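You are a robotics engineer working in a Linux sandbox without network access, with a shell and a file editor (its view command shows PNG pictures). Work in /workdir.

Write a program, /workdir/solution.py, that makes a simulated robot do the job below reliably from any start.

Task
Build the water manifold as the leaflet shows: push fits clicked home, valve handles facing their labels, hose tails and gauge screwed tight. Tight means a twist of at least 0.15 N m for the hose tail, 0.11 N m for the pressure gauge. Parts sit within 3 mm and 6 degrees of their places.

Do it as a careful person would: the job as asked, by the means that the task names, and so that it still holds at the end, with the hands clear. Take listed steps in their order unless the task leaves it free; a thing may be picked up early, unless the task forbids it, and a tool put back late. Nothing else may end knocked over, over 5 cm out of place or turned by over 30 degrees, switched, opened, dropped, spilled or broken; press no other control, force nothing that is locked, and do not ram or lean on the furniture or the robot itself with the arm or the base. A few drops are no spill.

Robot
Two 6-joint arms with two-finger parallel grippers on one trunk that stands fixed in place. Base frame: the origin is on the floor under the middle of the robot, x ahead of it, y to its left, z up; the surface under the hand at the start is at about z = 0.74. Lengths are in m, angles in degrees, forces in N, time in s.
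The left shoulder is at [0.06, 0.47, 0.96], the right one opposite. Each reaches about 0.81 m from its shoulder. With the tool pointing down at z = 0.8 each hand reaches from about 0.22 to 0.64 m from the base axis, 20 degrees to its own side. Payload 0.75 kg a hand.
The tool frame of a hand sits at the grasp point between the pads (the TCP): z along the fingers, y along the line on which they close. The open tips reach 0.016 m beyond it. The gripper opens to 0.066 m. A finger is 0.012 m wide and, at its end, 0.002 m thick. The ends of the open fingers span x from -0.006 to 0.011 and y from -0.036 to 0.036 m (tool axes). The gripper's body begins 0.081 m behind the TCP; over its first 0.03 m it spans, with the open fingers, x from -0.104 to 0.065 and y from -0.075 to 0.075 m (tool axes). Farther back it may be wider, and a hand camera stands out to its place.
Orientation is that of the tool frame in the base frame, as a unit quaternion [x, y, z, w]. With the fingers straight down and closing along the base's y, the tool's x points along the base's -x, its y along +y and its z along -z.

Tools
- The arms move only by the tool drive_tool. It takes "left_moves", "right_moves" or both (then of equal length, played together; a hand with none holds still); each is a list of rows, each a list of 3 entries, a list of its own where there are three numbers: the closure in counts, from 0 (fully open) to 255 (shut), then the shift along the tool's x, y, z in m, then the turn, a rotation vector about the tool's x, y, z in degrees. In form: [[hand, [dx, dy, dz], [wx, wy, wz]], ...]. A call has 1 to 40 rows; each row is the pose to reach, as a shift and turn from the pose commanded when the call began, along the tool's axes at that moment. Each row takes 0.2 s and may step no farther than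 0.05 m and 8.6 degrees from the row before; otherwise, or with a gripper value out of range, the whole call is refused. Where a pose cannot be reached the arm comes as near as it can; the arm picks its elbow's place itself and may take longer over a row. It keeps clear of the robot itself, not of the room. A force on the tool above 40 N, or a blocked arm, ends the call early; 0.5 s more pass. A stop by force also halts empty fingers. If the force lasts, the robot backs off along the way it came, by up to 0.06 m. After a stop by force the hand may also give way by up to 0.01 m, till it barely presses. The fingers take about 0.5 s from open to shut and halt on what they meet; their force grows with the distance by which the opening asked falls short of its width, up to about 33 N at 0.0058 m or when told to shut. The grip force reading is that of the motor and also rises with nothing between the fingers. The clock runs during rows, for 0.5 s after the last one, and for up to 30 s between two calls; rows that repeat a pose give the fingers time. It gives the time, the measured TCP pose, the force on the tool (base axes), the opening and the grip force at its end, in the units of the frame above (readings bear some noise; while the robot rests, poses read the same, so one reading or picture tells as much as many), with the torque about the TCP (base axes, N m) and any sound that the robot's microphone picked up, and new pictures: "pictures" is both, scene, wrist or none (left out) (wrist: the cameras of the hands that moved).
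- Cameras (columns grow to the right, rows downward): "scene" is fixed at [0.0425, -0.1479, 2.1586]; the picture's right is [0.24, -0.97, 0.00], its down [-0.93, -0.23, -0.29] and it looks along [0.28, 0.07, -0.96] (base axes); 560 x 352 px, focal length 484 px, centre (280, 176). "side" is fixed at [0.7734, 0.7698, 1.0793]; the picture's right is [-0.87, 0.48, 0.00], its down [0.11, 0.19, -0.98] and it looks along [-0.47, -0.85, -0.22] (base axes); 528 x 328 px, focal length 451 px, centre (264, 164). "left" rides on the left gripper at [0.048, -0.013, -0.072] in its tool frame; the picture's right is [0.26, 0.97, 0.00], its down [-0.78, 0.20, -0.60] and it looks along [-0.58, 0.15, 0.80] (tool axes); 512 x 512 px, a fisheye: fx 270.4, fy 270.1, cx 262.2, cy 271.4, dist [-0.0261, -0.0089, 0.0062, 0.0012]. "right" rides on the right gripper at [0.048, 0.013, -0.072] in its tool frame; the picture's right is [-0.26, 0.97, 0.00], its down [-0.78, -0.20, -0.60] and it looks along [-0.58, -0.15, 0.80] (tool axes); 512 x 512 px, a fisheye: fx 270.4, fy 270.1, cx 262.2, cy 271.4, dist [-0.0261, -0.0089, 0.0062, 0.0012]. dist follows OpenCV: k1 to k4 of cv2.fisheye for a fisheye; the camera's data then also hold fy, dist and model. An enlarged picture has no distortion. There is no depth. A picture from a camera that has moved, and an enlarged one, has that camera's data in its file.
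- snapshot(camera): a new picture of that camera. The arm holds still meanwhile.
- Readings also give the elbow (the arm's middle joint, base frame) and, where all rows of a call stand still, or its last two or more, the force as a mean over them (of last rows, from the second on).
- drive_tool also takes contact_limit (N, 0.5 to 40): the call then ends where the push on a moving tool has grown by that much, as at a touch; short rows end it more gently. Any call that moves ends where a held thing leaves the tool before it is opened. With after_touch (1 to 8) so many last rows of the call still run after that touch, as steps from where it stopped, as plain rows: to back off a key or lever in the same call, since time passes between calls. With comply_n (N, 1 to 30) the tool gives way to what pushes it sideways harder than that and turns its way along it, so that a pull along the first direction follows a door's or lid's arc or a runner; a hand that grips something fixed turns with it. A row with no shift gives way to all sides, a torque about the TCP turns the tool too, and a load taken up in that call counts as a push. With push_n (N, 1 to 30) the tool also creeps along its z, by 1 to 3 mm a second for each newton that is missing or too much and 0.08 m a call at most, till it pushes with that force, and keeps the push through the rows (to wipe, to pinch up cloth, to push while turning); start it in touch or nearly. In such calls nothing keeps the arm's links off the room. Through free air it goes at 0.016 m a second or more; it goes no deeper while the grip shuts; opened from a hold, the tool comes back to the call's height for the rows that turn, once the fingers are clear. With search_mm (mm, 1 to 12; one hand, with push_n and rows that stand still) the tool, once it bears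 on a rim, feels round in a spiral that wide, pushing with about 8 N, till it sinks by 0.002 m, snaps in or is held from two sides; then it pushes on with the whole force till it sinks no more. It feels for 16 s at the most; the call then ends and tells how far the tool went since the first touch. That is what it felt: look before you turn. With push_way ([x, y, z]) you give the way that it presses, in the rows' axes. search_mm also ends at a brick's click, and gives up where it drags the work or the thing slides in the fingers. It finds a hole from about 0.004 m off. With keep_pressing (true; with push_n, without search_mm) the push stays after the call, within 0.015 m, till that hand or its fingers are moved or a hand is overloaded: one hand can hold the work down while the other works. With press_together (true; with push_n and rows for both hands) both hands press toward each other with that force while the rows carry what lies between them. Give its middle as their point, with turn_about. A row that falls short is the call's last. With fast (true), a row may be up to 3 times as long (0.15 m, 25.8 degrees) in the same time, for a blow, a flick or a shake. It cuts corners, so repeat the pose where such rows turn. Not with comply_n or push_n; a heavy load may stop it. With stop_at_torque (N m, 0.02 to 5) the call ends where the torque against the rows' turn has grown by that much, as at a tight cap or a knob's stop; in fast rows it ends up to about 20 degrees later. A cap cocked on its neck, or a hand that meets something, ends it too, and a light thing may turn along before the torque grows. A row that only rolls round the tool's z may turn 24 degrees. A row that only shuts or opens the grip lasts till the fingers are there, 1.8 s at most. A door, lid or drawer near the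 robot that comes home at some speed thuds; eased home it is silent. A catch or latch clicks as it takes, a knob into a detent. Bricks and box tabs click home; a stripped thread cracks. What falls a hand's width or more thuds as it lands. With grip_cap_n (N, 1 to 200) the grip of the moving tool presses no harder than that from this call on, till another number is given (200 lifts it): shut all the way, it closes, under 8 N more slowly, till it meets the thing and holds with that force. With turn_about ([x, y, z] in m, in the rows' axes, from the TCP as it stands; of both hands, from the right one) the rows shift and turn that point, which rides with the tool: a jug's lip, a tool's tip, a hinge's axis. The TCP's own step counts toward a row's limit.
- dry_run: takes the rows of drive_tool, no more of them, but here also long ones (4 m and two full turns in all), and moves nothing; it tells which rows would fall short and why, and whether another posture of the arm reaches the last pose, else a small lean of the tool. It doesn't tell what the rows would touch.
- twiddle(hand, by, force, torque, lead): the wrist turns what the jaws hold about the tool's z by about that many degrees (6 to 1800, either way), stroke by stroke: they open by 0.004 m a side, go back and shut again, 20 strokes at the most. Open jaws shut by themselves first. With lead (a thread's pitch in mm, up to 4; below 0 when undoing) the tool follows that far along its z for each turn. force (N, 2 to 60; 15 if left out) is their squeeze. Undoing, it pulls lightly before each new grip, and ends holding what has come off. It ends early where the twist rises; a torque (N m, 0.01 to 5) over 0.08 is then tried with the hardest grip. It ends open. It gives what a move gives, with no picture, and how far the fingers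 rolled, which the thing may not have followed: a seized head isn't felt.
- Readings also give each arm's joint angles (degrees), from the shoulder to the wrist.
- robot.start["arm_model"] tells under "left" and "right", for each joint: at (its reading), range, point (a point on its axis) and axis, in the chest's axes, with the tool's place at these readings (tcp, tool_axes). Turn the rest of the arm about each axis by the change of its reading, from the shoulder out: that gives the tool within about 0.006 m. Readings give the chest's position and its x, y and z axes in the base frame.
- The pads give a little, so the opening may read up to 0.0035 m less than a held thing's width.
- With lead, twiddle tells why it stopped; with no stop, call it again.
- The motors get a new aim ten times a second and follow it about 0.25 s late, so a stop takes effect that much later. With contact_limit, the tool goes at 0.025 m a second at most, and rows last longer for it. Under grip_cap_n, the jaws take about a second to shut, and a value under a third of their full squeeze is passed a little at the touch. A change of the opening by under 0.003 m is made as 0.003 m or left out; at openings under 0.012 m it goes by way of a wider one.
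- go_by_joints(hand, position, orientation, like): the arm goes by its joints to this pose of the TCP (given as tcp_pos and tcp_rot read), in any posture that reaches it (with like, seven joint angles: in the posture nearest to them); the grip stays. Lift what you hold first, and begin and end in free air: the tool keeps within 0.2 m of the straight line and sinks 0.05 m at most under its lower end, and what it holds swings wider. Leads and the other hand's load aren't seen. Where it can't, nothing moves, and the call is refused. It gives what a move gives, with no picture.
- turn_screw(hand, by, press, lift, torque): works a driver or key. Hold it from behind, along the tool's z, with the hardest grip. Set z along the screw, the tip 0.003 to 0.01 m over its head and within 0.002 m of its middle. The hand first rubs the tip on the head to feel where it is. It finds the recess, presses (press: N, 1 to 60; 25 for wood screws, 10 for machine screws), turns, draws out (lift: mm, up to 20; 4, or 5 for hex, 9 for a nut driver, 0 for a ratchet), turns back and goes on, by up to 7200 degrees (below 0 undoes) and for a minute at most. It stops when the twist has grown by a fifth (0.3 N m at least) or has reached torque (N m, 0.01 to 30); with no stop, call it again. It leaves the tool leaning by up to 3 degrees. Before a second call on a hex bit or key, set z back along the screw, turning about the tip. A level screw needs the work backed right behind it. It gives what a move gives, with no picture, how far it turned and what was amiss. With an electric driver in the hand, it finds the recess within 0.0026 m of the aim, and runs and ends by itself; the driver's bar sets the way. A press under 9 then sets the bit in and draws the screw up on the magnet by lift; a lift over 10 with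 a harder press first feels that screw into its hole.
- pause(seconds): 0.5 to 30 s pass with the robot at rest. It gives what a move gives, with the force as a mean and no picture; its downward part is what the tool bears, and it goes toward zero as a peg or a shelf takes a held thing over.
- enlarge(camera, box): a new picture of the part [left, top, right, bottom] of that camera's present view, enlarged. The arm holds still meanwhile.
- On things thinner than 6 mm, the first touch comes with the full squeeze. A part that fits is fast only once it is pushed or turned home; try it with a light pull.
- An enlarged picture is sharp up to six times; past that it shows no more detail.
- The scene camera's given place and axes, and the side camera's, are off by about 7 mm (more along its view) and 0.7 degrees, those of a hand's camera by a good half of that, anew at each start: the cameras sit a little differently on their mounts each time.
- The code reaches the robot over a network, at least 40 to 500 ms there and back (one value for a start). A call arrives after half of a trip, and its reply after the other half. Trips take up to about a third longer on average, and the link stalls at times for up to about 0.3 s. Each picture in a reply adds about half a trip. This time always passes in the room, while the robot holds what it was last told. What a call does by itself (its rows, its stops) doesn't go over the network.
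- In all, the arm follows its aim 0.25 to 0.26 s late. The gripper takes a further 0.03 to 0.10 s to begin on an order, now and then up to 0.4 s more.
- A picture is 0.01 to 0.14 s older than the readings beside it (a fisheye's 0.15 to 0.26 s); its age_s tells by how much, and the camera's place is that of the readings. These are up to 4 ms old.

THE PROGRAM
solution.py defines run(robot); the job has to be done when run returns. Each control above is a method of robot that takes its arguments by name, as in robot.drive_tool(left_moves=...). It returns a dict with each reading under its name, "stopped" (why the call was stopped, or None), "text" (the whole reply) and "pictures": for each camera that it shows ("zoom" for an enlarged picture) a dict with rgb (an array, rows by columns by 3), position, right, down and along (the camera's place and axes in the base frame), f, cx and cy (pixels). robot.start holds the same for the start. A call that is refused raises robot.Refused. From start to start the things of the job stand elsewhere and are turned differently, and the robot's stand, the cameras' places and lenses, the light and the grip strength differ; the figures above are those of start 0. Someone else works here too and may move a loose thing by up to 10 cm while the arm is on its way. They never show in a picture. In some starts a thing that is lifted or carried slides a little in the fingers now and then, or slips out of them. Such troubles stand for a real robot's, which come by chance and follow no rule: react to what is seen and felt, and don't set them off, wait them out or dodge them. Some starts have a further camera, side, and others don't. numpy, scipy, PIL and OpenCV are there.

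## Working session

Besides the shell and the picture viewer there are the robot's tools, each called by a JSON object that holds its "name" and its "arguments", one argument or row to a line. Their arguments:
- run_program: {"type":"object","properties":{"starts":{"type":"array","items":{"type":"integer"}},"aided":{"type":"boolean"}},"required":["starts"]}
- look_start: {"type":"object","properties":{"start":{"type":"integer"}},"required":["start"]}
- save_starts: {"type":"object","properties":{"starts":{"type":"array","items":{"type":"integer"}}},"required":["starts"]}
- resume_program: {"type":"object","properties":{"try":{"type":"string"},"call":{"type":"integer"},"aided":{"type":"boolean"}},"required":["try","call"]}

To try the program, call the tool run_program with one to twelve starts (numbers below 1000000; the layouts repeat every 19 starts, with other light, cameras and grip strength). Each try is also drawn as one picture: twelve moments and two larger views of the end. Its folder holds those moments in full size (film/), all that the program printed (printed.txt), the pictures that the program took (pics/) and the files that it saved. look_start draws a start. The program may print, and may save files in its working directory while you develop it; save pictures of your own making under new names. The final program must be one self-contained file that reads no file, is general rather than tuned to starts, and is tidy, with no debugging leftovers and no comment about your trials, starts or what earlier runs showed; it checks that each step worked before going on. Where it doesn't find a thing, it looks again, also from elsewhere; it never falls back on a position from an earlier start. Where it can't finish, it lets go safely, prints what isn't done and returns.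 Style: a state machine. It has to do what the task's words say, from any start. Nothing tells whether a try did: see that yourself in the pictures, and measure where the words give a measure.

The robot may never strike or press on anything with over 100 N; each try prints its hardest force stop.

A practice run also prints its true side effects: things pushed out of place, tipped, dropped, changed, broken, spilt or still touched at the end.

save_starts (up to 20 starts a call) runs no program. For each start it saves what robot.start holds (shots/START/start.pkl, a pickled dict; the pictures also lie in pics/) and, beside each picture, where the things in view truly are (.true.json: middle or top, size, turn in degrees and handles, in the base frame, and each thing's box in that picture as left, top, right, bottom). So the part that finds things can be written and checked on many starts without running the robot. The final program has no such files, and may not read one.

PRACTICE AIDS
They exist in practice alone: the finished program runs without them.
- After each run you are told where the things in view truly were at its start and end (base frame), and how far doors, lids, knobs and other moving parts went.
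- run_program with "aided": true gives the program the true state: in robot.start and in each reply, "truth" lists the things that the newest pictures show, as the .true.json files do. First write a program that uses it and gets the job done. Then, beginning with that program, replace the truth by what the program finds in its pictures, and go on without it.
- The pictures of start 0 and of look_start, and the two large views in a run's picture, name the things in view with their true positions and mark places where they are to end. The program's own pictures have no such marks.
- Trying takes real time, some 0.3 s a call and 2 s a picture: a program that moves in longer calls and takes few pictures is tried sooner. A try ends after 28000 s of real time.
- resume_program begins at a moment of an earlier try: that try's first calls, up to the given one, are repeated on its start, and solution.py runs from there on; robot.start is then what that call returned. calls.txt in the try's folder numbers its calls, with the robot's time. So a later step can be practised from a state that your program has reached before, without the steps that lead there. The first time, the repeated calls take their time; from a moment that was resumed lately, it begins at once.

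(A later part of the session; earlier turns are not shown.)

```bash
cd /workdir && cat src/80_builder.py
```

```text
# -------------------------------------------------------------------------- the state machine
# A thread's pitch and its turn to the seat; the push, the twist (N m) and the stroke that make it tight.
Thread = collections.namedtuple('Thread', 'pitch turn force tight proof')
THREADS = {TAIL: Thread(1.9 * MM, 1130, 27, 0.15, 7.5), GAUGE: Thread(1.34 * MM, 1080, 20, 0.11, 25)}
SEATED = 0.1            # this much twist shows that the thread no longer runs free
TWIST_MARGIN = 0.025    # for the scatter in a measured twist
MOST_TWIST = 0.5        # no stroke twists harder, to spare the thread
PROOF_STEPS = 6         # of a tightening stroke, each with a reading of the twist
WIND_UP = 2             # the hand gives by this angle before the twist is on the part
PUSHES = (6, 12, 18, 24, 28, 32, 35, 38)
HANDLE_LEAD = 2         # a valve is set this far ahead, since screwing its hose tail on drags it back
HANDLE_PLAY = 5         # and it is set anew before it has been dragged back this far
THREAD_DRAG = 0.003     # the share of a free thread's turn that the valve may follow
WASHER_DROP = 6 * MM    # a washer's seat lies so deep that the fingers let it go this far above
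NUDGES = np.array([0, 3, 6, 10]) * MM       # how far a finger may push aside what a wanted part lies against
MOST_TROUBLES, MOST_PICKS, MOST_PROOFS = 12, 16, 10     # for one place in the manifold


class Slot:
    """A place in the manifold and its part: where that ends (goal), where the hand brings it (target),
    and where it stands before it is screwed down (perch)."""

    def __init__(self, kind, below=None, socket=0):
        self.kind, self.below = kind, below
        top = below.goal @ shift(z=below.kind.length) if below else shift(SOCKET_X * MM, socket * MM, SOCKET_TOP * MM)
        self.goal = top @ shift(z=-kind.seat)
        self.target = self.goal @ shift(z=WASHER_DROP * (kind is WASHER)) @ rz(HANDLE_LEAD * (kind in VALVES))
        thread = THREADS.get(kind)
        self.perch = shift(z=thread.pitch * thread.turn / 360 if thread else 0) @ self.goal
        self.part, self.done = None, False
        self.visited = False        # whether a part may have got here since the last look
        self.proofs = []            # the twist that each tightening stroke has put on the part
        self.turned = self.troubles = self.picks = self.tries = 0

    @property
    def name(self):
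        return self.kind.name + (f' on the {self.valve.kind.name}' if self.valve and self.valve is not self else '')

    @property
    def valve(self):
        return self if self.kind in VALVES else self.below and self.below.valve

    @property
    def azimuth(self):
        """The side to look at it from, which changes with each trouble."""
        return (0, -25, 25)[self.troubles % 3]

    @property
    def is_seated(self):
        return bool(self.proofs) and self.proofs[-1] >= SEATED

    @property
    def is_tight(self):
        """Whether one stroke was tight by a margin, or two were tight at all."""
        excess = np.array(self.proofs) - THREADS[self.kind].tight
        return (excess >= TWIST_MARGIN).any() or (excess >= 0).sum() >= 2

    @property
    def is_overturned(self):
        """Whether the part has been screwed on for longer than it can take to get it tight."""
        return self.turned > THREADS[self.kind].turn + 400 or len(self.proofs) > MOST_PROOFS

    def holds(self, part):
        return part.kind is self.kind and norm(part.middle - apply(self.goal, self.kind.middle)) < 0.025


def leaflet_steps():
    """The slots, grouped by the steps of the leaflet."""
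    risers = [Slot(kind, socket=y) for kind, y in zip(RISERS + [ADAPTOR], SOCKET_Y)]
    valves = [Slot(kind, riser) for kind, riser in zip(VALVES, risers)]
    washers = [Slot(WASHER, valve) for valve in valves]
    tails = [Slot(TAIL, washer) for washer in reversed(washers)]
    return [risers, valves, washers, tails, [Slot(GAUGE, risers[-1])]]


class Builder:
    """Each state is a method that does one thing, checks it and gives the next state.

    A state that goes wrong raises Trouble, which leads to the state recover."""

    def __init__(self, robot):
        self.robot = robot
        self.arms = [Arm(robot, side, shift(0.5, 0, TABLE_HEIGHT)) for side in SHOULDER]
        self.plan = Planner(self.arms)
        self.hands = Hands(robot, self.plan)
        self.steps = leaflet_steps()
        self.slots = [slot for step in self.steps for slot in step]
        self.slot, self.leg = self.slots[0], None
        self.arm = None             # the arm that stands before the slot
        self.stroke = None          # the grip to screw with
        self.friction = 0           # what its joints add to the twist as read
        self.leeway = np.inf        # how much farther it may drag the valve below along
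        self.leaflet = None         # the leaflet's pose
        self.sightings = {}         # the board's pose in the frame of each fixed camera
        self.vetted = set()         # loose parts that can still be taken when their turn comes

    def run(self):
        state = self.start
        while state:
            log('##', state.__name__, self.slot.name)  #dev
            try:
                state = state()
            except (Trouble, self.robot.Refused, ValueError, IndexError) as trouble:
                print(f'{self.slot.name}: {trouble}')
                log('TROUBLE', trouble if isinstance(trouble, Trouble) else traceback.format_exc())  #dev
                self.slot.troubles += 1
                state = self.recover if self.slot.troubles < MOST_TROUBLES + 3 else None
        undone = [slot.name for slot in self.slots if not slot.done]
        print('Not done: ' + ', '.join(undone) if undone else 'The manifold is built.')

    def loose(self):
        return [part for part in self.plan.parts if part.state == 'loose']

    def missing(self):
        """The kinds of the parts whose whereabouts are not known, one entry for each."""
        counts = collections.Counter(slot.kind for slot in self.slots)
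        return list((counts - collections.Counter(part.kind for part in self.plan.parts)).elements())

    # ------------------------------------------------------------------------ finding things
    def start(self):
        for arm in self.arms:
            arm.go(PARKED)
        return self.survey

    def survey(self):
        """Finds the board, the leaflet and the loose parts with a fixed camera."""
        self.hands.park(*self.arms)
        for camera in (name for name in ('scene', 'side') if name in self.robot.start['pictures']):
            view = View(self.robot.snapshot(camera=camera)['pictures'][camera])
            seen = find_board(view)
            if seen is not None:
                break
        else:
            raise Trouble('the board is not seen')
        sharp = stitched_view(self.robot, camera, view, seen)
        seen = refine([sharp], BOARD, seen, spread(2, 0.2), [(TABLE, seen)], pitch=6).T
        self.follow_board(camera, level_board(view, seen))
        evidence = Evidence(sharp, seen, [(self.hands.fixed() + TRIM, seen)] + self.hands.scenery(seen, *self.loose()))
        self.leaflet = evidence.leaflet()
        self.plan.leaflet = [box((0, 30), (-215, 215), (-10, 305)).moved(self.leaflet)]
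        self.take_stock(evidence, self.loose(), self.plan.mirages)
        log('survey', len(self.plan.parts), 'missing', [kind.name for kind in self.missing()])  #dev
        return self.calibrate if any(arm.mount is None for arm in self.arms) else self.choose

    def take_stock(self, evidence, doubted, mirages=()):
        """Forgets those of the doubted parts that should show and do not, and finds what is missing."""
        evidence.explain([cuboid(*LEAFLET, 'paper')], self.leaflet)
        for part in doubted:
            if part.is_aloft or evidence.hides(part.kind, part.T) > 0.35 or evidence.cover(part.kind, part.T) > 0.4:
                evidence.explain(part.solids, part.T)
            else:
                self.plan.parts.remove(part)
        self.plan.parts += evidence.parts(self.missing(), mirages)

    def follow_board(self, camera, board):
        """Lets the arms know where the board is, or how it has slid since this camera last saw it."""
        slide = inv(self.sightings.get(camera, board)) @ board
        log('board', board[:2, 3].round(3), show(slide))  #dev
        for arm in self.arms:
            arm.board = arm.board @ slide if self.sightings else board
            arm.cov[6:, 6:] += np.diag(untwist(slide) ** 2)
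        self.sightings[camera] = board

    def calibrate(self):
        """Each arm looks at the board from three sides."""
        for arm, side in zip(self.arms, (1, -1)):
            for target, azimuth, lean in (((-0.07, 0.18, 0.02), -20, 15), ((0.01, 0.08, 0.06), -10, 45),
                                          ((-0.03, 0.15, 0.02), -70, 30)):
                self.hands.go_and_look([arm], np.multiply(target, (1, side, 1)), azimuth * side, lean, 0.16)
            log('calibrated', arm.side, arm.offsets.round(2))  #dev
            if arm.mount is None:
                raise Trouble(f'the {arm.side} hand cannot look at the board')
        return self.choose

    def search(self):
        """Looks over the board through the hands' cameras for a part that the fixed camera does not show."""
        spots = list(itertools.product((0.11, -0.13), (0.12, -0.12, 0.35, -0.35)))
        for x, y in spots[::-1 if self.slot.troubles % 2 else 1]:
            arm, view = self.hands.go_and_look(self.arms, (x, y, 0.02), 0, 10, 0.2)
            if arm:
                near = [part for part in self.loose() if np.abs(part.middle[:2] - (x, y)).max() < 0.13]
                self.take_stock(self.hands.evidence(arm, view, *near), near)
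                if any(part.kind is self.slot.kind for part in self.loose()):
                    return self.choose
        self.slot.troubles += 3
        self.slot.visited = True
        raise Trouble('it is nowhere to be seen')

    def look_in_place(self):
        """Looks whether a part that was lost at its place, or on its way there, has come to rest in it."""
        slot, part = self.slot, Part(self.slot.kind, self.slot.perch)
        self.plan.parts = [p for p in self.plan.parts if p.state != 'loose' or not slot.holds(p)] + [part]
        self.arm, _ = self.hands.go_and_look(self.arms, part.middle, slot.azimuth, 50, 0.08)
        T, sure = self.hands.see_standing(self.arm, part, slot.goal) if self.arm else (None, False)
        slot.visited = False
        if not sure:
            self.plan.parts.remove(part)
            return self.choose
        others = [p for p in self.plan.parts if p.kind is slot.kind and p is not part]
        if len(others) >= slot.kind.count:      # from afar it has passed for one that lies behind the manifold
            self.plan.parts.remove([p for p in others if p.state == 'loose'][-1])
        if slot.kind is WASHER or slot.kind in THREADS:
            slot.part, part.state = part, 'laid'
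            return self.check_fit
        part.T = T
        return self.choose

    # ------------------------------------------------------------------------------ deciding
    def choose(self):
        """Picks the next place in the leaflet's order, and the next leg of a part's way to it."""
        step = next((step for step in self.steps if not all(slot.done for slot in step)), [])
        slots = [slot for slot in step if not slot.done and slot.troubles < MOST_TROUBLES and slot.picks < MOST_PICKS]
        if not slots:
            return self.finish
        self.slot = slot = min(slots, key=lambda slot: slot.troubles // 3)
        self.arm = None
        if slot.part:
            return self.check_fit
        if slot.visited:
            return self.look_in_place
        strays = [part for part in self.loose() if slot.holds(part)]
        parts = strays or [part for part in self.loose() if part.kind is slot.kind and not part.is_aloft]
        parts.sort(key=lambda part: norm(part.middle - slot.goal[:3, 3]))
        if not parts:
            return self.search
        for give in NUDGES:
            for other in self.loose():
                other.give = give * any(norm(part.middle - other.middle) < 0.07 for part in parts)
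            self.leg = self.early_leg() or self.next_leg(parts) or self.clearing_leg(parts)
            if self.leg:
                log('== leg', self.leg.part.kind.name, round(self.leg.cost, 1), self.leg.arm.side, self.leg.place is slot.target, (self.leg.part.middle * 1000).round(), (self.leg.place[:3, 3] * 1000).round(), 'give', give)  #dev
                return self.pick
        self.plan.parts.remove(parts[0])
        raise Trouble('there is no way to take it')

    def next_leg(self, parts):
        legs = []
        for part in parts:
            legs.append(self.plan.route(part, self.slot.target))
            if legs[-1].cost < 5:
                break
        best = min(legs, key=lambda leg: leg.cost)
        return best if best.arm else None

    def last_slot(self, kind):
        return [slot for slot in self.slots if slot.kind is kind and not slot.part][-1]

    def early_leg(self):
        """Moves a part out from where the growing manifold would shut it in."""
        for part in self.loose():
            if part not in self.vetted and part.kind is not self.slot.kind:
                self.vetted.add(part)
                slot = self.last_slot(part.kind)
                before = [s for s in self.slots[:self.slots.index(slot)] if not s.part]
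                later = [block.moved(s.goal) for s in before for block in s.kind.blocks]
                now = self.plan.obstacles(part)
                then = self.plan.least_pick_cost(part, now + later)
                if then > 4.5 and then > self.plan.least_pick_cost(part, now) + 1.5:
                    leg = self.plan.route(part, slot.target, later=later)
                    if leg.arm:
                        self.vetted.remove(part)
                        return leg
        return None

    def clearing_leg(self, parts):
        """Moves another loose part out of the way of one that is wanted."""
        for part in parts:
            zone = [drum(0, 25, 90).moved(shift(*part.middle[:2]))]
            for other in self.blockers(part):
                leg = self.plan.route(other, self.last_slot(other.kind).target, later=zone)
                if leg.arm:
                    return leg
        return None

    def blockers(self, part):
        """The loose parts that shut a part in: each that does so alone, or else a few that do so together."""
        def frees(spared):
            return self.plan.route(part, self.slot.target, spared).arm is not None

        near = sorted((p for p in self.loose() if p is not part and norm(p.middle - part.middle) < 0.2),
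                      key=lambda p: norm(p.middle - part.middle))
        alone = [other for other in near if frees([other])]
        if alone or not frees(near):
            return alone
        for other in near[::-1]:
            if frees([p for p in near if p is not other]):
                near.remove(other)
        return near

    # ------------------------------------------------------------------------- moving a part
    def pick(self):
        _, part, self.arm, place = self.leg
        self.slot.picks += 1
        self.slot.visited |= self.slot.holds(part)
        if not self.hands.pick(self.arm, part, place, place is self.slot.target):
            return self.choose
        if place is not self.slot.target:
            return self.set_down
        self.slot.visited = True
        return self.drop_in if part.kind is WASHER else self.fit

    def set_down(self):
        self.hands.set_down(self.arm, self.leg.place)
        return self.choose

    def fit(self):
        """Pushes the held part home till it snaps, or stands it on its thread."""
        hands, arm, slot, kind, part = self.hands, self.arm, self.slot, self.slot.kind, self.leg.part
        thread, carrier = THREADS.get(kind), (slot.valve if kind is TAIL else slot.below)
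        for nudge in (0, 1.5 * MM, -1.5 * MM):
            place, aside, opening = hands.offer(arm, slot.target, kind.seat, carrier and carrier.part)
            mouth = shift(*aside + nudge * unit(place[:2, 3] - arm.camera()[:2, 3])) @ place
            hands.enter(arm, mouth, kind.seat, 0.003 if kind is GAUGE else 0.007)
            arm.heard = ''
            for force in PUSHES if thread is None else (2, 4, 6):
                inside = hands.height(arm, place) < kind.seat - 0.004
                if 'snap' in arm.heard or (force > 24 and not inside):
                    break
                hands.push(arm, place if inside else mouth, force)
            hands.ease(arm)
            height = hands.height(arm, place)
            state(arm, hands, place, 'eased')  #dev
            if 'snap' in arm.heard if thread is None else height < kind.seat - 2.5 * MM:
                slot.part, slot.turned, slot.proofs = part, 0, []
                T = upright_to(arm.tool() @ hands.in_hand, slot.perch)
                hands.let_go(arm, opening, 'laid' if thread else 'fast', T)
                return self.check_fit
            arm.line(lifted(place) @ inv(hands.in_hand), pace=0.004)
            if kind is RISERS[0] and height < 0.004:        # its band is so near its middle that its ends look alike
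                hands.in_hand, part.tried = kind.reversed(hands.in_hand), True
                raise Trouble('it does not snap in with this end')
        raise Trouble('it does not go home')

    def drop_in(self):
        """Lets the held washer go in the valve's mouth, with the fingers just clear of the rim."""
        hands, arm, slot = self.hands, self.arm, self.slot
        height = min(WASHER_DROP + np.array([-1.5, 0, 1.5, 3]) * MM, key=lambda h: h / MM + self.plan.placing(
            arm, hands.held, hands.in_hand, hands.width, shift(z=h) @ slot.goal, True)[0])
        place, aside, opening = hands.offer(arm, shift(z=height) @ slot.goal, WASHER.seat - height, slot.below.part)
        hands.enter(arm, shift(*aside) @ place, WASHER.seat - height, WASHER.seat - height)
        arm.settle(hands.in_hand[:3, 3], place[:3, 3] + np.r_[aside, 0], 0.8 * MM, 3)
        state(arm, hands, shift(*aside) @ place, 'dropping')  #dev
        slot.part = hands.held
        hands.let_go(arm, opening, 'laid', slot.goal)
        return self.check_fit

    def check_fit(self):
        """Makes sure by a picture that the part stands in its place, and leads on to what it still needs."""
        slot, part = self.slot, self.slot.part
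        T, slot.visited = self.inspect(), False
        if T is None and part.state == 'fast' and slot.troubles % 3 < 2:
            raise Trouble('it is not seen in its place')
        off = np.inf if T is None else norm(apply(T, part.kind.middle) - part.middle)
        if off > 0.006 or angle_between(T[:3, 2], [0, 0, 1]) > 10:
            slot.part, part.state = None, 'loose'
            if T is None:
                self.plan.parts.remove(part)
            else:
                part.T = T
            raise Trouble('it does not sit in its place')
        part.T = upright_to(T, part.T)
        if slot.kind in VALVES:
            return self.turn_valve
        if slot.kind in THREADS:
            return self.take_thread
        slot.done = True
        return self.choose

    def inspect(self):
        """Measures the slot's part from where the arm is and, if in doubt, from in front; gives its pose or None."""
        slot, part = self.slot, self.slot.part
        T, sure = self.hands.see_standing(self.arm, part, slot.goal) if self.arm else (None, False)
        if T is not None and not part.kind.is_round and not sure:
            angle = heading(T[:3, 0])
            sure = abs(angle) > 20 and abs(wrap(angle - heading(part.T[:3, 0]))) < 15
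        if T is None or not (sure or part.kind.is_round):
            arm, _ = self.hands.go_and_look(self.arms, part.middle, slot.azimuth, 50, 0.08)
            T = self.hands.see_standing(arm, part, slot.goal)[0] if arm else T
        return T

    # ---------------------------------------------------------------------------- turning it
    def turn_valve(self):
        """Turns a valve on its riser, unless its handle was just seen to face its label."""
        slot, part = self.slot, self.slot.part
        final = all(other.done for other in self.slots if other.valve is slot and other.kind is TAIL)
        angle = wrap(HANDLE_LEAD * (not final) - heading(part.T[:3, 0]))
        if abs(angle) < (min(2.5 + slot.tries / 2, 5) if final else min(2 + slot.tries / 4, 3)):
            slot.done, slot.tries = True, 0
            return self.choose
        slot.tries += 1
        if slot.tries % 8 == 0:
            raise Trouble('its handle does not face its label')
        stroke = self.hands.take_standing(part, angle)
        part.T, self.arm = part.T @ rz(self.hands.wrench_on(stroke, part.kind, stroke.angle, 2)[0]), stroke.arm
        self.hands.withdraw(stroke.arm, stroke.opening)
        return self.check_fit

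    def take_thread(self):
        """Puts a hand around the part that stands on its thread; valves that it may turn are looked at afterwards."""
        slot, thread = self.slot, THREADS[self.slot.kind]
        self.stroke = self.hands.take_standing(slot.part, -thread.turn)
        for valve in [slot.valve] if slot.valve else self.steps[1]:
            valve.done = False
        self.arm = self.stroke.arm
        swing = max(self.stroke.angle, -thread.proof)
        self.friction = self.hands.friction(self.stroke, swing, steps=PROOF_STEPS, pace=thread.proof / 10)
        self.leeway = HANDLE_PLAY + heading(slot.valve.part.T[:3, 0]) if slot.valve else np.inf
        return self.tighten if slot.is_seated else self.screw

    def screw(self):
        """Makes a quick stroke, as long as the thread runs free."""
        free = THREADS[self.slot.kind].turn - 20 - self.slot.turned
        if free < 5 or np.isinf(self.twist(free, force=9, stop_at_torque=0.14)):
            return self.seat
        return self.screw

    def seat(self):
        """Makes a slow stroke, till the part meets its seat.

        Bearing down on the part keeps the push fit below it from turning along."""
        if self.slot.is_overturned or self.leeway < 1:
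            return self.check_tight
        if self.twist(40, force=THREADS[self.slot.kind].force, pace=1.2, stop_at_torque=SEATED) < SEATED:
            return self.screw
        self.slot.proofs.append(SEATED)
        self.leeway -= 1
        return self.tighten

    def tighten(self):
        """Makes a short stroke and measures its twist, till the strokes have shown that the part is tight."""
        slot, thread = self.slot, THREADS[self.slot.kind]
        angle = min(thread.proof, self.leeway + WIND_UP)
        if slot.is_tight or slot.is_overturned or angle < 0.8 * thread.proof:
            return self.check_tight
        twist = self.twist(angle, force=thread.force, steps=PROOF_STEPS, pace=angle / 10, stop_at_torque=MOST_TWIST)
        slot.proofs.append(min(twist, MOST_TWIST))
        self.leeway -= (angle - WIND_UP) * slot.is_seated
        return self.tighten if slot.is_seated else self.screw

    def twist(self, angle, **options):
        """Screws the part on by up to that angle and swings the open hand back.

        Gives the twist on the part toward the stroke's end, or infinity if its rise stopped the stroke."""
        slot, part, stroke = self.slot, self.slot.part, self.stroke
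        turned, moment = self.hands.wrench_on(stroke, part.kind, max(stroke.angle, -angle), **options)
        slot.turned -= turned
        sunk = shift(z=max(turned / 360 * THREADS[part.kind].pitch, slot.goal[2, 3] - part.T[2, 3]))
        part.T, self.stroke = sunk @ part.T, stroke._replace(axis=sunk @ stroke.axis, tool=sunk @ stroke.tool)
        self.hands.swing(self.stroke, turned, 0)
        self.leeway -= THREAD_DRAG * abs(turned)
        log(f'  twist {moment - self.friction:.3f} friction {self.friction:.3f} total {slot.turned:.0f} leeway {self.leeway:.1f}')  #dev
        if 'truth' in self.robot.start and slot.turned > 1050:  #dev
            stroke.arm.send([stroke.arm.command], pictures='wrist')  #dev
            tell(stroke.arm, part, f'total {slot.turned:.0f}')  #dev
        return moment - self.friction

    def check_tight(self):
        """Makes sure that the part has gone down its thread, and that it is tight or can still get so."""
        slot, part, thread = self.slot, self.slot.part, THREADS[self.slot.kind]
        self.hands.withdraw(self.arm, self.stroke.opening)
        T = self.inspect()
        if T is None:
            raise Trouble('it is not seen in its place')
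        if T[2, 3] - slot.goal[2, 3] > 0.8 * thread.pitch * thread.turn / 360:
            slot.turned, slot.proofs, part.T = 0, [], upright_to(part.T, slot.perch)
            raise Trouble('its thread does not take')
        if slot.is_tight:
            print(f'{slot.name}: tight, with a twist of about {max(slot.proofs):.2f} N m')
            part.T, part.state, slot.done = slot.goal, 'fast', True
        elif slot.is_overturned:
            slot.turned, slot.proofs = thread.turn, []
            raise Trouble('it does not get tight')
        return self.choose

    # ------------------------------------------------------------------- trouble, and the end
    def recover(self):
        """Puts a held part back and frees the hand, so that everything can be looked at anew."""
        hands = self.hands
        self.plan.regret()
        for arm in (arm for arm in self.arms if np.abs(arm.q - PARKED).max() > 5):
            part = hands.held
            if part and hands.still_holds(arm):
                try:
                    hands.put_back(arm)
                    continue
                except Trouble as trouble:
                    print(f'The {part.kind.name} could not be put back: {trouble}')
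            if hands.held:
                hands.held = None
                self.plan.parts.remove(part)
            arm.grip(min(arm.opening + 0.008, WIDEST), 200, hold=1)
            if clearance(arm.tool()[None], arm.opening, SUPPORTS + self.plan.obstacles())[0] < 0.015:
                away = backed_off(arm.tool())
                if np.isfinite(joint_cost(arm.joints(away))):
                    arm.line(away, pace=0.014)
        return self.survey if self.slot.troubles <= MOST_TROUBLES else self.choose

    def finish(self):
        self.hands.park(*self.arms)


def run(robot):
    Builder(robot).run()
```

```bash
cd /workdir && cat src/70_hands.py
```

```text
# ------------------------------------------------------------------------------------ looking
PARKED = np.array([84.0, -40, 128, 0, 88, 0])
LEAST_SHARE, FAIR_SHARE, GOOD_SHARE = 0.35, 0.52, 0.6      # of a part's edges: it is seen at all, fairly, beyond doubt


class Eyes:
    """Measures through the cameras of the hands, and keeps track of what a hand holds."""

    def __init__(self, robot, plan):
        self.robot, self.plan, self.arms = robot, plan, plan.arms
        self.held = self.in_hand = None     # the part in a hand, and its pose in the tool's frame

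    def find_mount(self, arm):
        """Where the hand camera really sits, from where it sees the open finger tips.

        The brighter of two pictures, pixel by pixel, leaves little but the fingers dark."""
        picture = dict(arm.grip(WIDEST, 200, hold=1, pictures='wrist')['pictures'][arm.side])
        if self.robot.start[arm.side + '_opening'] > WIDEST - MM and arm.side in self.robot.start['pictures']:
            picture['rgb'] = np.maximum(picture['rgb'], self.robot.start['pictures'][arm.side]['rgb'])
        view = View(picture)
        stated = inv(view.stated) @ forward(arm.side, arm.q)
        tips = finger_solids(WIDEST, FINGER[:2], 0)
        starts = [search([view], tips, shift(z=k * 0.006) @ stated, spread(3, 0.1, inv(stated))) for k in range(-2, 3)]
        fits = [refine([view], tips, stated, spread(4, 0.3, inv(stated)), start=start) for start in starts]
        arm.mount = max(fits, key=lambda fit: fit.share).T
        log('mount', arm.side, [round(fit.share, 2) for fit in fits], show(inv(stated) @ arm.mount))  #dev

    def fixed(self, *spared):
        """The solids of the board, with the bodies of the parts that are fast on it."""
        return BOARD + [p.solids[0].moved(p.T) for p in self.plan.parts if p.state == 'fast' and p not in spared]

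    def scenery(self, seen, *spared):
        """What a camera that sees the board at that pose may see besides the fixed solids."""
        parts = [p for p in self.plan.parts if p not in spared and p is not self.held]
        return [(TABLE, seen)] + [(p.solids[p.state == 'fast':], seen @ p.T) for p in parts]

    def around(self, arm, *spared):
        """The same for a hand's camera, with the fingers and what they hold."""
        bodies = self.scenery(inv(arm.camera()), *spared) + [(finger_solids(arm.opening), arm.mount)]
        if self.held and self.held not in spared:
            bodies.append((self.held.solids, arm.mount @ self.in_hand))
        return bodies

    def evidence(self, arm, view, *spared):
        seen = inv(arm.camera())
        evidence = Evidence(view, seen, [(self.fixed(*spared) + TRIM, seen)] + self.around(arm, *spared), arm.tint)
        arm.tint = evidence.tint
        return evidence

    def fit(self, arm, view, part, T, doubt):
        """Fits a part that is expected at T on the board; gives its pose there and the fit."""
        seen = inv(arm.camera())
        fit = align([view], part.solids, seen @ T, doubt, self.around(arm, part) + [(self.fixed(part), seen)])
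        return arm.camera() @ fit.T, fit

    def look(self, arm):
        """Takes a picture once the arm is at rest, and corrects the arm's calibration by the board in it."""
        if arm.side not in arm.reply.get('pictures', {}):
            arm.send([arm.command] * 2, pictures='wrist')
        view = View(arm.reply['pictures'][arm.side])
        doubt = 2 * arm.board_doubt() + spread(1.5, 0.5, arm.tool())
        at_hand = adjoint(inv(arm.tool())) @ doubt @ adjoint(inv(arm.tool())).T
        unsure = np.trace(at_hand[:3, :3]) > (4.5 * MM) ** 2
        for method in (refine, align)[int(unsure):]:
            fit = method([view], self.fixed(), inv(arm.camera()), doubt, self.around(arm))
            log('    look', arm.side, method.__name__, round(fit.share, 2), round(fit.count), show(inv(arm.tool()) @ arm.camera() @ fit.T @ arm.tool()))  #dev
            if fit.share > 0.55 and fit.count > 60:
                arm.calibrate(fit)
                break
        return view

    def close_up(self, arm, view, points, margin):
        """An enlarged picture of some points on the board, with a margin around them."""
        seen = apply(inv(arm.camera()), np.reshape(points, (-1, 3)))
        uv, reach = view.project(seen), view.f * margin / norm(seen, axis=1)[:, None]
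        low, high = (uv - reach).min(0), (uv + reach).max(0)
        half = np.clip((high - low).max() / 2, 45, 150)
        corner = np.clip((low + high) / 2 - half, 0, view.size - 2 * half)
        box = np.r_[corner, corner + 2 * half].round().astype(int).tolist()
        return View(self.robot.enlarge(camera=arm.side, box=box)['pictures']['zoom'])

    def locate(self, arm, part):
        """Corrects a resting part's pose by a close look, or forgets the part if it is not there.

        It is sought as it was seen before, then in each way to rest, then leaning on something."""
        kind, view = part.kind, self.look(arm)
        for _ in range(3):
            before = part.middle
            close = self.evidence(arm, self.close_up(arm, view, before, kind.size + 0.015), part)
            guesses = [part.T, *part.others] + [kind.reversed(part.T)] * (kind.family == 'riser')
            poses, share = close.judge(kind, [guesses], 4)
            log('locate', kind.name, close.table, round(close.cover(kind, poses[0]), 2), show(inv(shift(*before)) @ poses[0] @ inv(part.T) @ shift(*before)))  #dev
            if share < GOOD_SHARE:
                options = [close.measure(kind, close.scan(kind, seed)) for seed in close.seeds(kind)[:2]]
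                poses, share = close.judge(kind, [[poses[0]] + [found[0] for found, _ in options]], 2)
                log('  again', close.table, round(close.cover(kind, poses[0]), 2), show(inv(shift(*before)) @ poses[0] @ inv(part.T) @ shift(*before)))  #dev
            if share < FAIR_SHARE and kind is not WASHER and not part.is_aloft:
                T, better = close.leaning(kind, before)
                log('  leaning', round(better, 2), round(close.cover(kind, T), 2), (apply(T, kind.middle) * 1000).round(), angle_between(T[:3, 2], [0, 0, 1]).round())  #dev
                if better > max(GOOD_SHARE, share + 0.15):
                    poses, share = [T], better
            note_fit(self, arm, close.view, part, part.T, poses[0], share)  #dev
            if share < LEAST_SHARE or (share + close.cover(kind, poses[0]) < 0.45 and not part.is_aloft):
                break
            swapped = part.tried and poses[0][:3, 2] @ part.T[:3, 2] < 0
            part.T, part.others = kind.reversed(poses[0]) if swapped else poses[0], ()
            tell(arm, part)  #dev
            if norm(part.middle - before) < 0.008:
                return
        self.plan.parts.remove(part)
        self.plan.mirages.append(part)
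        raise Trouble(f'the {kind.name} is not where it was seen')

    def see_held(self, arm, view, mm, degrees):
        """Measures how the held part sits between the fingers; it may have slid there."""
        part, T = self.held, arm.tool() @ self.in_hand
        close, fits = self.close_up(arm, view, apply(T, part.kind.corners), 0.008), []
        for mm, degrees, discount in ((mm, degrees, 0), (6, 14, 0.06)):
            doubt = spread([mm, 0.5, mm], [1, degrees, 1], inv(self.in_hand))
            found, fit = self.fit(arm, close, part, T, doubt + spread(0, [0, 0, degrees * (not part.kind.is_round)]))
            log('held', part.kind.name, round(fit.share, 2), round(fit.count), show(inv(arm.tool()) @ found @ inv(self.in_hand)))  #dev
            fits.append((fit.share - discount, found))
            if fit.share > GOOD_SHARE + 0.1:
                break
        share, found = max(fits, key=lambda option: option[0])
        note_fit(self, arm, close, part, T, found, share)  #dev
        if share < LEAST_SHARE:
            raise Trouble(f'the {part.kind.name} is not seen in the hand')
        self.in_hand = inv(arm.tool()) @ found

    def see_manifold(self, arm, view, point, reach=0.03):
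        """How far from its nominal place this arm now finds a point of the manifold, and the close-up of it."""
        close = self.close_up(arm, view, point, reach)
        doubt = arm.board_doubt() + spread(0.7, 0.1, shift(*point))
        fit = refine([view, close], self.fixed(), inv(arm.camera()), doubt, self.around(arm), reaches=(6, 3))
        log('    shift', round(fit.share, 2), round(fit.count), ((apply(arm.camera() @ fit.T, point) - point) * 1000).round(1))  #dev
        if fit.share < LEAST_SHARE:
            raise Trouble('the manifold is not where it was seen')
        return shift(*apply(arm.camera() @ fit.T, point) - point), close

    def see_standing(self, arm, part, goal):
        """Measures a part that stands in or near its place; gives its pose and whether it showed beyond doubt."""
        kind = part.kind
        moved, close = self.see_manifold(arm, self.look(arm), part.middle, kind.size + 0.008)
        T = moved @ upright_to(part.T, shift(*goal[:2, 3], part.T[2, 3]))
        evidence = self.evidence(arm, close, part)
        if not kind.is_round:
            T = T @ rz(max(np.arange(-180, 180, 6.0), key=lambda a: evidence.handle(kind, T @ rz(a)) - abs(a) / 400))
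        options = [self.fit(arm, close, part, T, spread([1, 1, 2.5], [1.5, 1.5, 5]))]
        if kind is WASHER:
            askew = sorted((T @ wedged for wedged in WEDGED), key=lambda T: -evidence.ring(T)[0])[:5]
            options += [self.fit(arm, close, part, T, spread(1.5, 8, shift(*kind.middle))) for T in askew]
            log('  rings', [(round(fit.share, 2), *np.round(evidence.ring(T), 2)) for T, fit in options])  #dev
            options = [(T, fit) for T, fit in options if evidence.ring(T)[1] > 0.7]
        if not options:
            return None, False
        found, fit = max(options, key=lambda option: option[1].share + (kind is WASHER and evidence.ring(option[0])[0]))
        sure = fit.share > 0.55
        if not kind.is_round:
            sure = sure and fit.cov[5, 5] < rad(0.5) ** 2 and evidence.handle(kind, found) > 0.1
        log('  standing', kind.name, [round(fit.share, 2)], sure, 0 if kind.is_round else round(evidence.handle(kind, found), 2), show(inv(goal) @ inv(moved) @ found), deg(np.sqrt(fit.cov[5, 5])).round(2))  #dev
        note_fit(self, arm, close, part, T, found, fit.share)  #dev
        tell(arm, part)  #dev
        return (inv(moved) @ found, sure) if fit.share > LEAST_SHARE else (None, False)

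    def see_hanging(self, arm, part):
        """The same for a part that may have caught askew on the rim of its place."""
        kind, middle = part.kind, part.middle + [0, 0, part.kind.seat / 2]
        evidence = self.evidence(arm, self.close_up(arm, self.look(arm), middle, kind.size + 0.02), part)
        T, share = evidence.leaning(kind, middle, (6, 20, 36))
        log('  hanging', kind.name, round(share, 2), round(evidence.cover(kind, T), 2), (apply(T, kind.middle) * 1000).round(), angle_between(T[:3, 2], [0, 0, 1]).round())  #dev
        return T, share > FAIR_SHARE and evidence.cover(kind, T) > 0.2


# ----------------------------------------------------------------------------------- handling
Stroke = collections.namedtuple('Stroke', 'arm axis tool width opening angle')


class Hands(Eyes):
    """Moves the arms among the parts, and the parts with them."""

    def __init__(self, robot, plan):
        super().__init__(robot, plan)
        self.width = None       # of the grip on the held part
        self.way_back = None    # the tool's pose and joints at which to be rid of it

    def travel(self, arm, q):
        """Takes an arm to joint angles by a free path, with the other arm out of the way."""
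        if not np.isfinite(q).all():
            raise Trouble(f'the {arm.side} arm cannot reach there')
        if q is not PARKED:
            self.park(*(other for other in self.arms if other is not arm))
        for stop in self.plan.path(arm, q, [part_spheres(self.held.kind, self.in_hand)] if self.held else []):
            if self.held:
                arm.glide(stop)
            else:
                arm.go(stop)

    def park(self, *arms):
        for arm in arms:
            if np.abs(arm.q - PARKED).max() > 5:
                self.travel(arm, PARKED)

    def go_and_look(self, arms, target, azimuth, lean, distance):
        """Points the best placed of the arms' cameras at a target; gives that arm and its view."""
        views = [self.plan.viewpoint(arm, target, azimuth, lean, distance) for arm in arms]
        (cost, q), arm = min(zip(views, arms), key=lambda option: option[0][0])
        if np.isinf(cost):
            return None, None
        self.travel(arm, q)
        if arm.mount is None:
            self.find_mount(arm)
        return arm, self.look(arm)

    def approach(self, arm, tool, q, opening):
        """Brings the open fingers before a grip."""
        self.travel(arm, arm.joints(backed_off(tool), q[4] < 0))
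        arm.grip(opening, 200, hold=1, pictures='wrist')

    @staticmethod
    def reach(arm, tool):
        """Moves the open fingers in around a part."""
        arm.line(tool @ shift(z=-0.03))
        arm.line(tool, pace=0.005, wrench=np.zeros(6), contact_limit=20)
        if norm(arm.tool()[:3, 3] - tool[:3, 3]) > 0.007:
            raise Trouble(f'something is in the way of the {arm.side} hand')
        miss = arm.settle(np.zeros(3), tool[:3, 3], 1.2 * MM, 0 if arm.reply['stopped'] else 2)
        log('   reach miss', (miss * 1000).round(1), 'lean', angle_between(tool[:3, 2], [0, 0, -1]).round(), arm.q.round())  #dev

    @staticmethod
    def clasp(arm, kind, width):
        """Shuts the fingers on a part."""
        arm.grip(0, kind.squeeze, hold=1)
        if not -0.007 < arm.opening - width < 0.003:
            raise Trouble(f'the fingers did not close on the {kind.name}')

    @staticmethod
    def withdraw(arm, opening):
        """Opens the fingers and backs away along them."""
        arm.grip(opening, 200, hold=1)
        arm.line(backed_off(arm.tool()), pace=0.014, hold=2, pictures='wrist')

    def pick(self, arm, part, place, fitting):
        """Takes a part with a grip that suits the place it is bound for, and lifts it.

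        Gives False if a close look shows that it lies otherwise, so that there is no such grip."""
        kind, near = part.kind, None
        for _ in range(5):
            grip = self.plan.grip(arm, part, place, fitting, near)
            if grip is None:
                return False
            tool, q, self.width, opening = grip
            if near is not None and np.abs(q - near).max() < 20:
                break
            self.approach(arm, tool, q, opening)
            self.locate(arm, part)
            near = q
        else:
            raise Trouble(f'the {kind.name} looks different from each side')
        if abs(arm.opening - opening) > 2 * MM:
            arm.grip(opening)
        self.reach(arm, tool)
        self.clasp(arm, kind, self.width)
        log('pick', kind.name, arm.side, 'width', self.width, arm.opening, arm.reply[arm.side + '_finger_force'])  #dev
        self.held, self.in_hand, self.way_back, part.state = part, inv(tool) @ part.T, (tool, q), 'held'
        if kind is WASHER:
            across, squash = self.in_hand[1, :3] * [1, 1, 0], 0.9 * max(1 - arm.opening / self.width, 0)
            part.solids = [WASHER.solids[0].moved(pose(np.eye(3) - squash * np.outer(across, across), (0, 0, 0)))]
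        arm.line(lifted(arm.tool()), pace=0.015, hold=2, pictures='wrist')
        try:
            self.see_held(arm, self.look(arm), 3, 6)
        except Trouble:     # it may have been propped up in an odd way, and would be so again
            self.way_back = self.plan.refuge(arm, part, tool, self.width) or self.way_back
            raise
        return True

    def carry(self, arm, place, height, fitting=False):
        """Brings the held part over a place; gives the tool's pose there and how wide to open."""
        cost, tool, q, opening = self.plan.placing(arm, self.held, self.in_hand, self.width, place, fitting)
        if np.isinf(cost):
            raise Trouble(f'the {self.held.kind.name} cannot be held at its place')
        self.travel(arm, arm.joints(lifted(tool), q[4] < 0))
        arm.line(shift(z=height) @ tool, hold=2, pictures='wrist')
        return tool, opening

    def let_go(self, arm, opening, state, T):
        part = self.held
        part.T, part.state, part.solids, self.held = T, state, part.kind.solids, None
        self.withdraw(arm, opening)

    def lower(self, arm, T, opening):
        """Lets the held part down till it rests at T, and leaves it there."""
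        low = shift(z=-0.3 * MM) @ T
        arm.line(low @ inv(self.in_hand), pace=0.005, wrench=np.zeros(6), contact_limit=20)
        miss = arm.settle(self.in_hand[:3, 3], low[:3, 3], MM, 0 if arm.reply['stopped'] else 2)
        log('set down', (miss * 1000).round(1), arm.force.round(1))  #dev
        self.let_go(arm, opening, 'loose', T)

    def set_down(self, arm, place):
        part = self.held
        tool, opening = self.carry(arm, place, 0.015)
        self.see_held(arm, self.look(arm), 1.5, 3)
        self.lower(arm, upright_to(tool @ self.in_hand, place), opening)
        self.locate(arm, part)

    def still_holds(self, arm):
        """Whether the part is between the fingers, once they have had the time to shut without it."""
        arm.grip(0, hold=2)
        return arm.opening > self.width / 2

    def put_back(self, arm):
        """Lays the held part down as it was taken."""
        tool, q = self.way_back
        self.travel(arm, arm.joints(lifted(tool), q[4] < 0))
        corners = apply(tool @ self.in_hand, self.held.kind.corners)
        rise = np.clip((ground(corners[:, :2], -2 * MM) - corners[:, 2]).max(), 0, 0.02)
        self.lower(arm, shift(z=rise) @ tool @ self.in_hand, open_width(self.width, FINGER_GAPS[1]))

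    def offer(self, arm, goal, height, carrier):
        """Holds the part over the mouth of its place, which lies so high over the goal and may be a carrier's.

        Gives the part's pose at the goal as this arm finds it, the mouth's offset and how wide to open there."""
        tool, opening = self.carry(arm, goal, height + 0.008, True)
        view = self.look(arm)
        self.see_held(arm, view, 1.5, 3)
        moved, close = self.see_manifold(arm, view, goal[:3, 3] + [0, 0, height - 0.012])
        aside = np.zeros(2)
        if carrier:
            socket = inv(carrier.T) @ shift(*carrier.T[:2, 3], SOCKET_TOP * MM)
            found, fit = self.fit(arm, close, carrier, moved @ carrier.T, spread(0.3, [1, 1, 0.5], socket))
            aside = (apply(found @ inv(carrier.T), carrier.mouth) - apply(moved, carrier.mouth))[:2] * (fit.share > 0.5)
            log('    carrier', round(fit.share, 2), (aside * 1000).round(1))  #dev
        return upright_to(tool @ self.in_hand, moved @ goal), aside, opening

    def enter(self, arm, place, height, depth):
        """Lines the held part up so high over a place, and lowers it by the depth."""
        arm.line(shift(z=height + 0.003) @ place @ inv(self.in_hand), pace=0.004)
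        arm.settle(self.in_hand[:3, 3], place[:3, 3] + [0, 0, height + 0.002], 0.8 * MM, 3)
        state(arm, self, place, 'offered')  #dev
        arm.line(shift(z=height - depth) @ place @ inv(self.in_hand), pace=0.003)
        state(arm, self, place, 'lowered')  #dev

    def height(self, arm, place):
        return (arm.tool() @ self.in_hand)[2, 3] - place[2, 3]

    @staticmethod
    def bearing_down(arm, axis, force):
        """The wrench about the TCP of a push down an upright axis."""
        return np.r_[0, 0, -force, np.cross(axis[:3, 3] - arm.tool()[:3, 3], [0, 0, -force])]

    def push(self, arm, place, force):
        """Pushes the held part a step down toward its place, with about that force."""
        tool = shift(z=self.height(arm, place) - 0.003) @ place @ inv(self.in_hand)
        arm.follow([arm.joints(tool)], hold=1, wrench=self.bearing_down(arm, place, force))
        state(arm, self, place, f'push {force}')  #dev
        if arm.opening < self.width / 2 and 'snap' not in arm.heard:
            raise Trouble(f'the {self.held.kind.name} slipped out of the fingers')

    @staticmethod
    def ease(arm):
        """Takes the push off, and leaves the hand where it is."""
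        arm.way *= 0.3
        arm.follow([arm.q], wrench=np.zeros(6))

    def take_standing(self, part, angle):
        """Puts open fingers around a part on the manifold, to turn it by the angle or a part of it."""
        stroke = self.plan.stroke(part, angle)
        if stroke is None:
            raise Trouble(f'no grip to turn the {part.kind.name}')
        arm, tool, q, width, opening, angle = stroke
        self.approach(arm, tool, q, opening)
        moved = self.see_manifold(arm, self.look(arm), part.middle - [0, 0, 0.012])[0]
        self.reach(arm, moved @ tool)
        log('  stroke', arm.side, 'width', width, 'angle', round(angle, 1))  #dev
        return Stroke(arm, moved @ part.T, moved @ tool, width, opening, angle)

    @staticmethod
    def swing(stroke, start, end, pace=6.5, **options):
        """Turns the hand about the stroke's axis from one angle to another; gives the angle reached."""
        arm, axis, tool = stroke[:3]
        angles = np.linspace(start, end, int(abs(end - start) / pace) + 2)[1:]
        arm.follow(arm.joints(axis @ rz(angles) @ inv(axis) @ tool), **options)
        middle = (start + end) / 2
        return middle + wrap(heading((arm.tool() @ inv(tool))[:3, 0]) - middle)

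    def turn_pressing(self, stroke, angle, force, steps=1, **options):
        """Swings the hand in so many steps while it bears down with that force.

        Gives the angle reached, and the mean moment about the axis in the later steps: infinity if its rise
        stopped them."""
        arm, ends, moments = stroke.arm, np.linspace(0, angle, steps + 1), []
        for start, end in zip(ends, ends[1:]):
            turned = self.swing(stroke, start, end, wrench=self.bearing_down(arm, stroke.axis, force), **options)
            stopped = arm.reply['stopped']
            if stopped and 'torque' not in stopped:
                raise Trouble(f'the {arm.side} arm was {stopped}')
            if stopped:
                return turned, np.inf
            moments.append(arm.torque[2] + np.cross(arm.tool()[:3, 3] - stroke.axis[:3, 3], arm.force)[2])
        log(f'  turned {turned:.1f} of {angle:.1f} F{force} Fz {arm.force[2]:.0f}', np.round(moments, 2), show(inv(stroke.axis @ rz(turned)) @ arm.tool() @ inv(stroke.tool) @ stroke.axis), arm.opening)  #dev
        return turned, np.mean(moments[steps // 2:])

    def friction(self, stroke, angle, **options):
        """The moment that the joints' friction alone makes when the open hand swings so."""
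        turned, moment = self.turn_pressing(stroke, angle, 0, **options)
        self.swing(stroke, turned, 0)
        return moment

    def wrench_on(self, stroke, kind, angle, force, **options):
        """Grips, bears down, turns and lets go; gives the angle turned and the moment."""
        arm = stroke.arm
        self.clasp(arm, kind, stroke.width)
        for share in (0.5, 1) if force > 10 else ():
            stroke = stroke._replace(tool=shift(z=-0.5 * MM) @ stroke.tool)
            self.swing(stroke, 0, 0, hold=1, wrench=self.bearing_down(arm, stroke.axis, share * force))
        turned, moment = self.turn_pressing(stroke, angle, force, **options)
        if np.isfinite(moment):
            self.ease(arm)
        arm.grip(stroke.opening, 200, hold=1)
        return turned, moment
```

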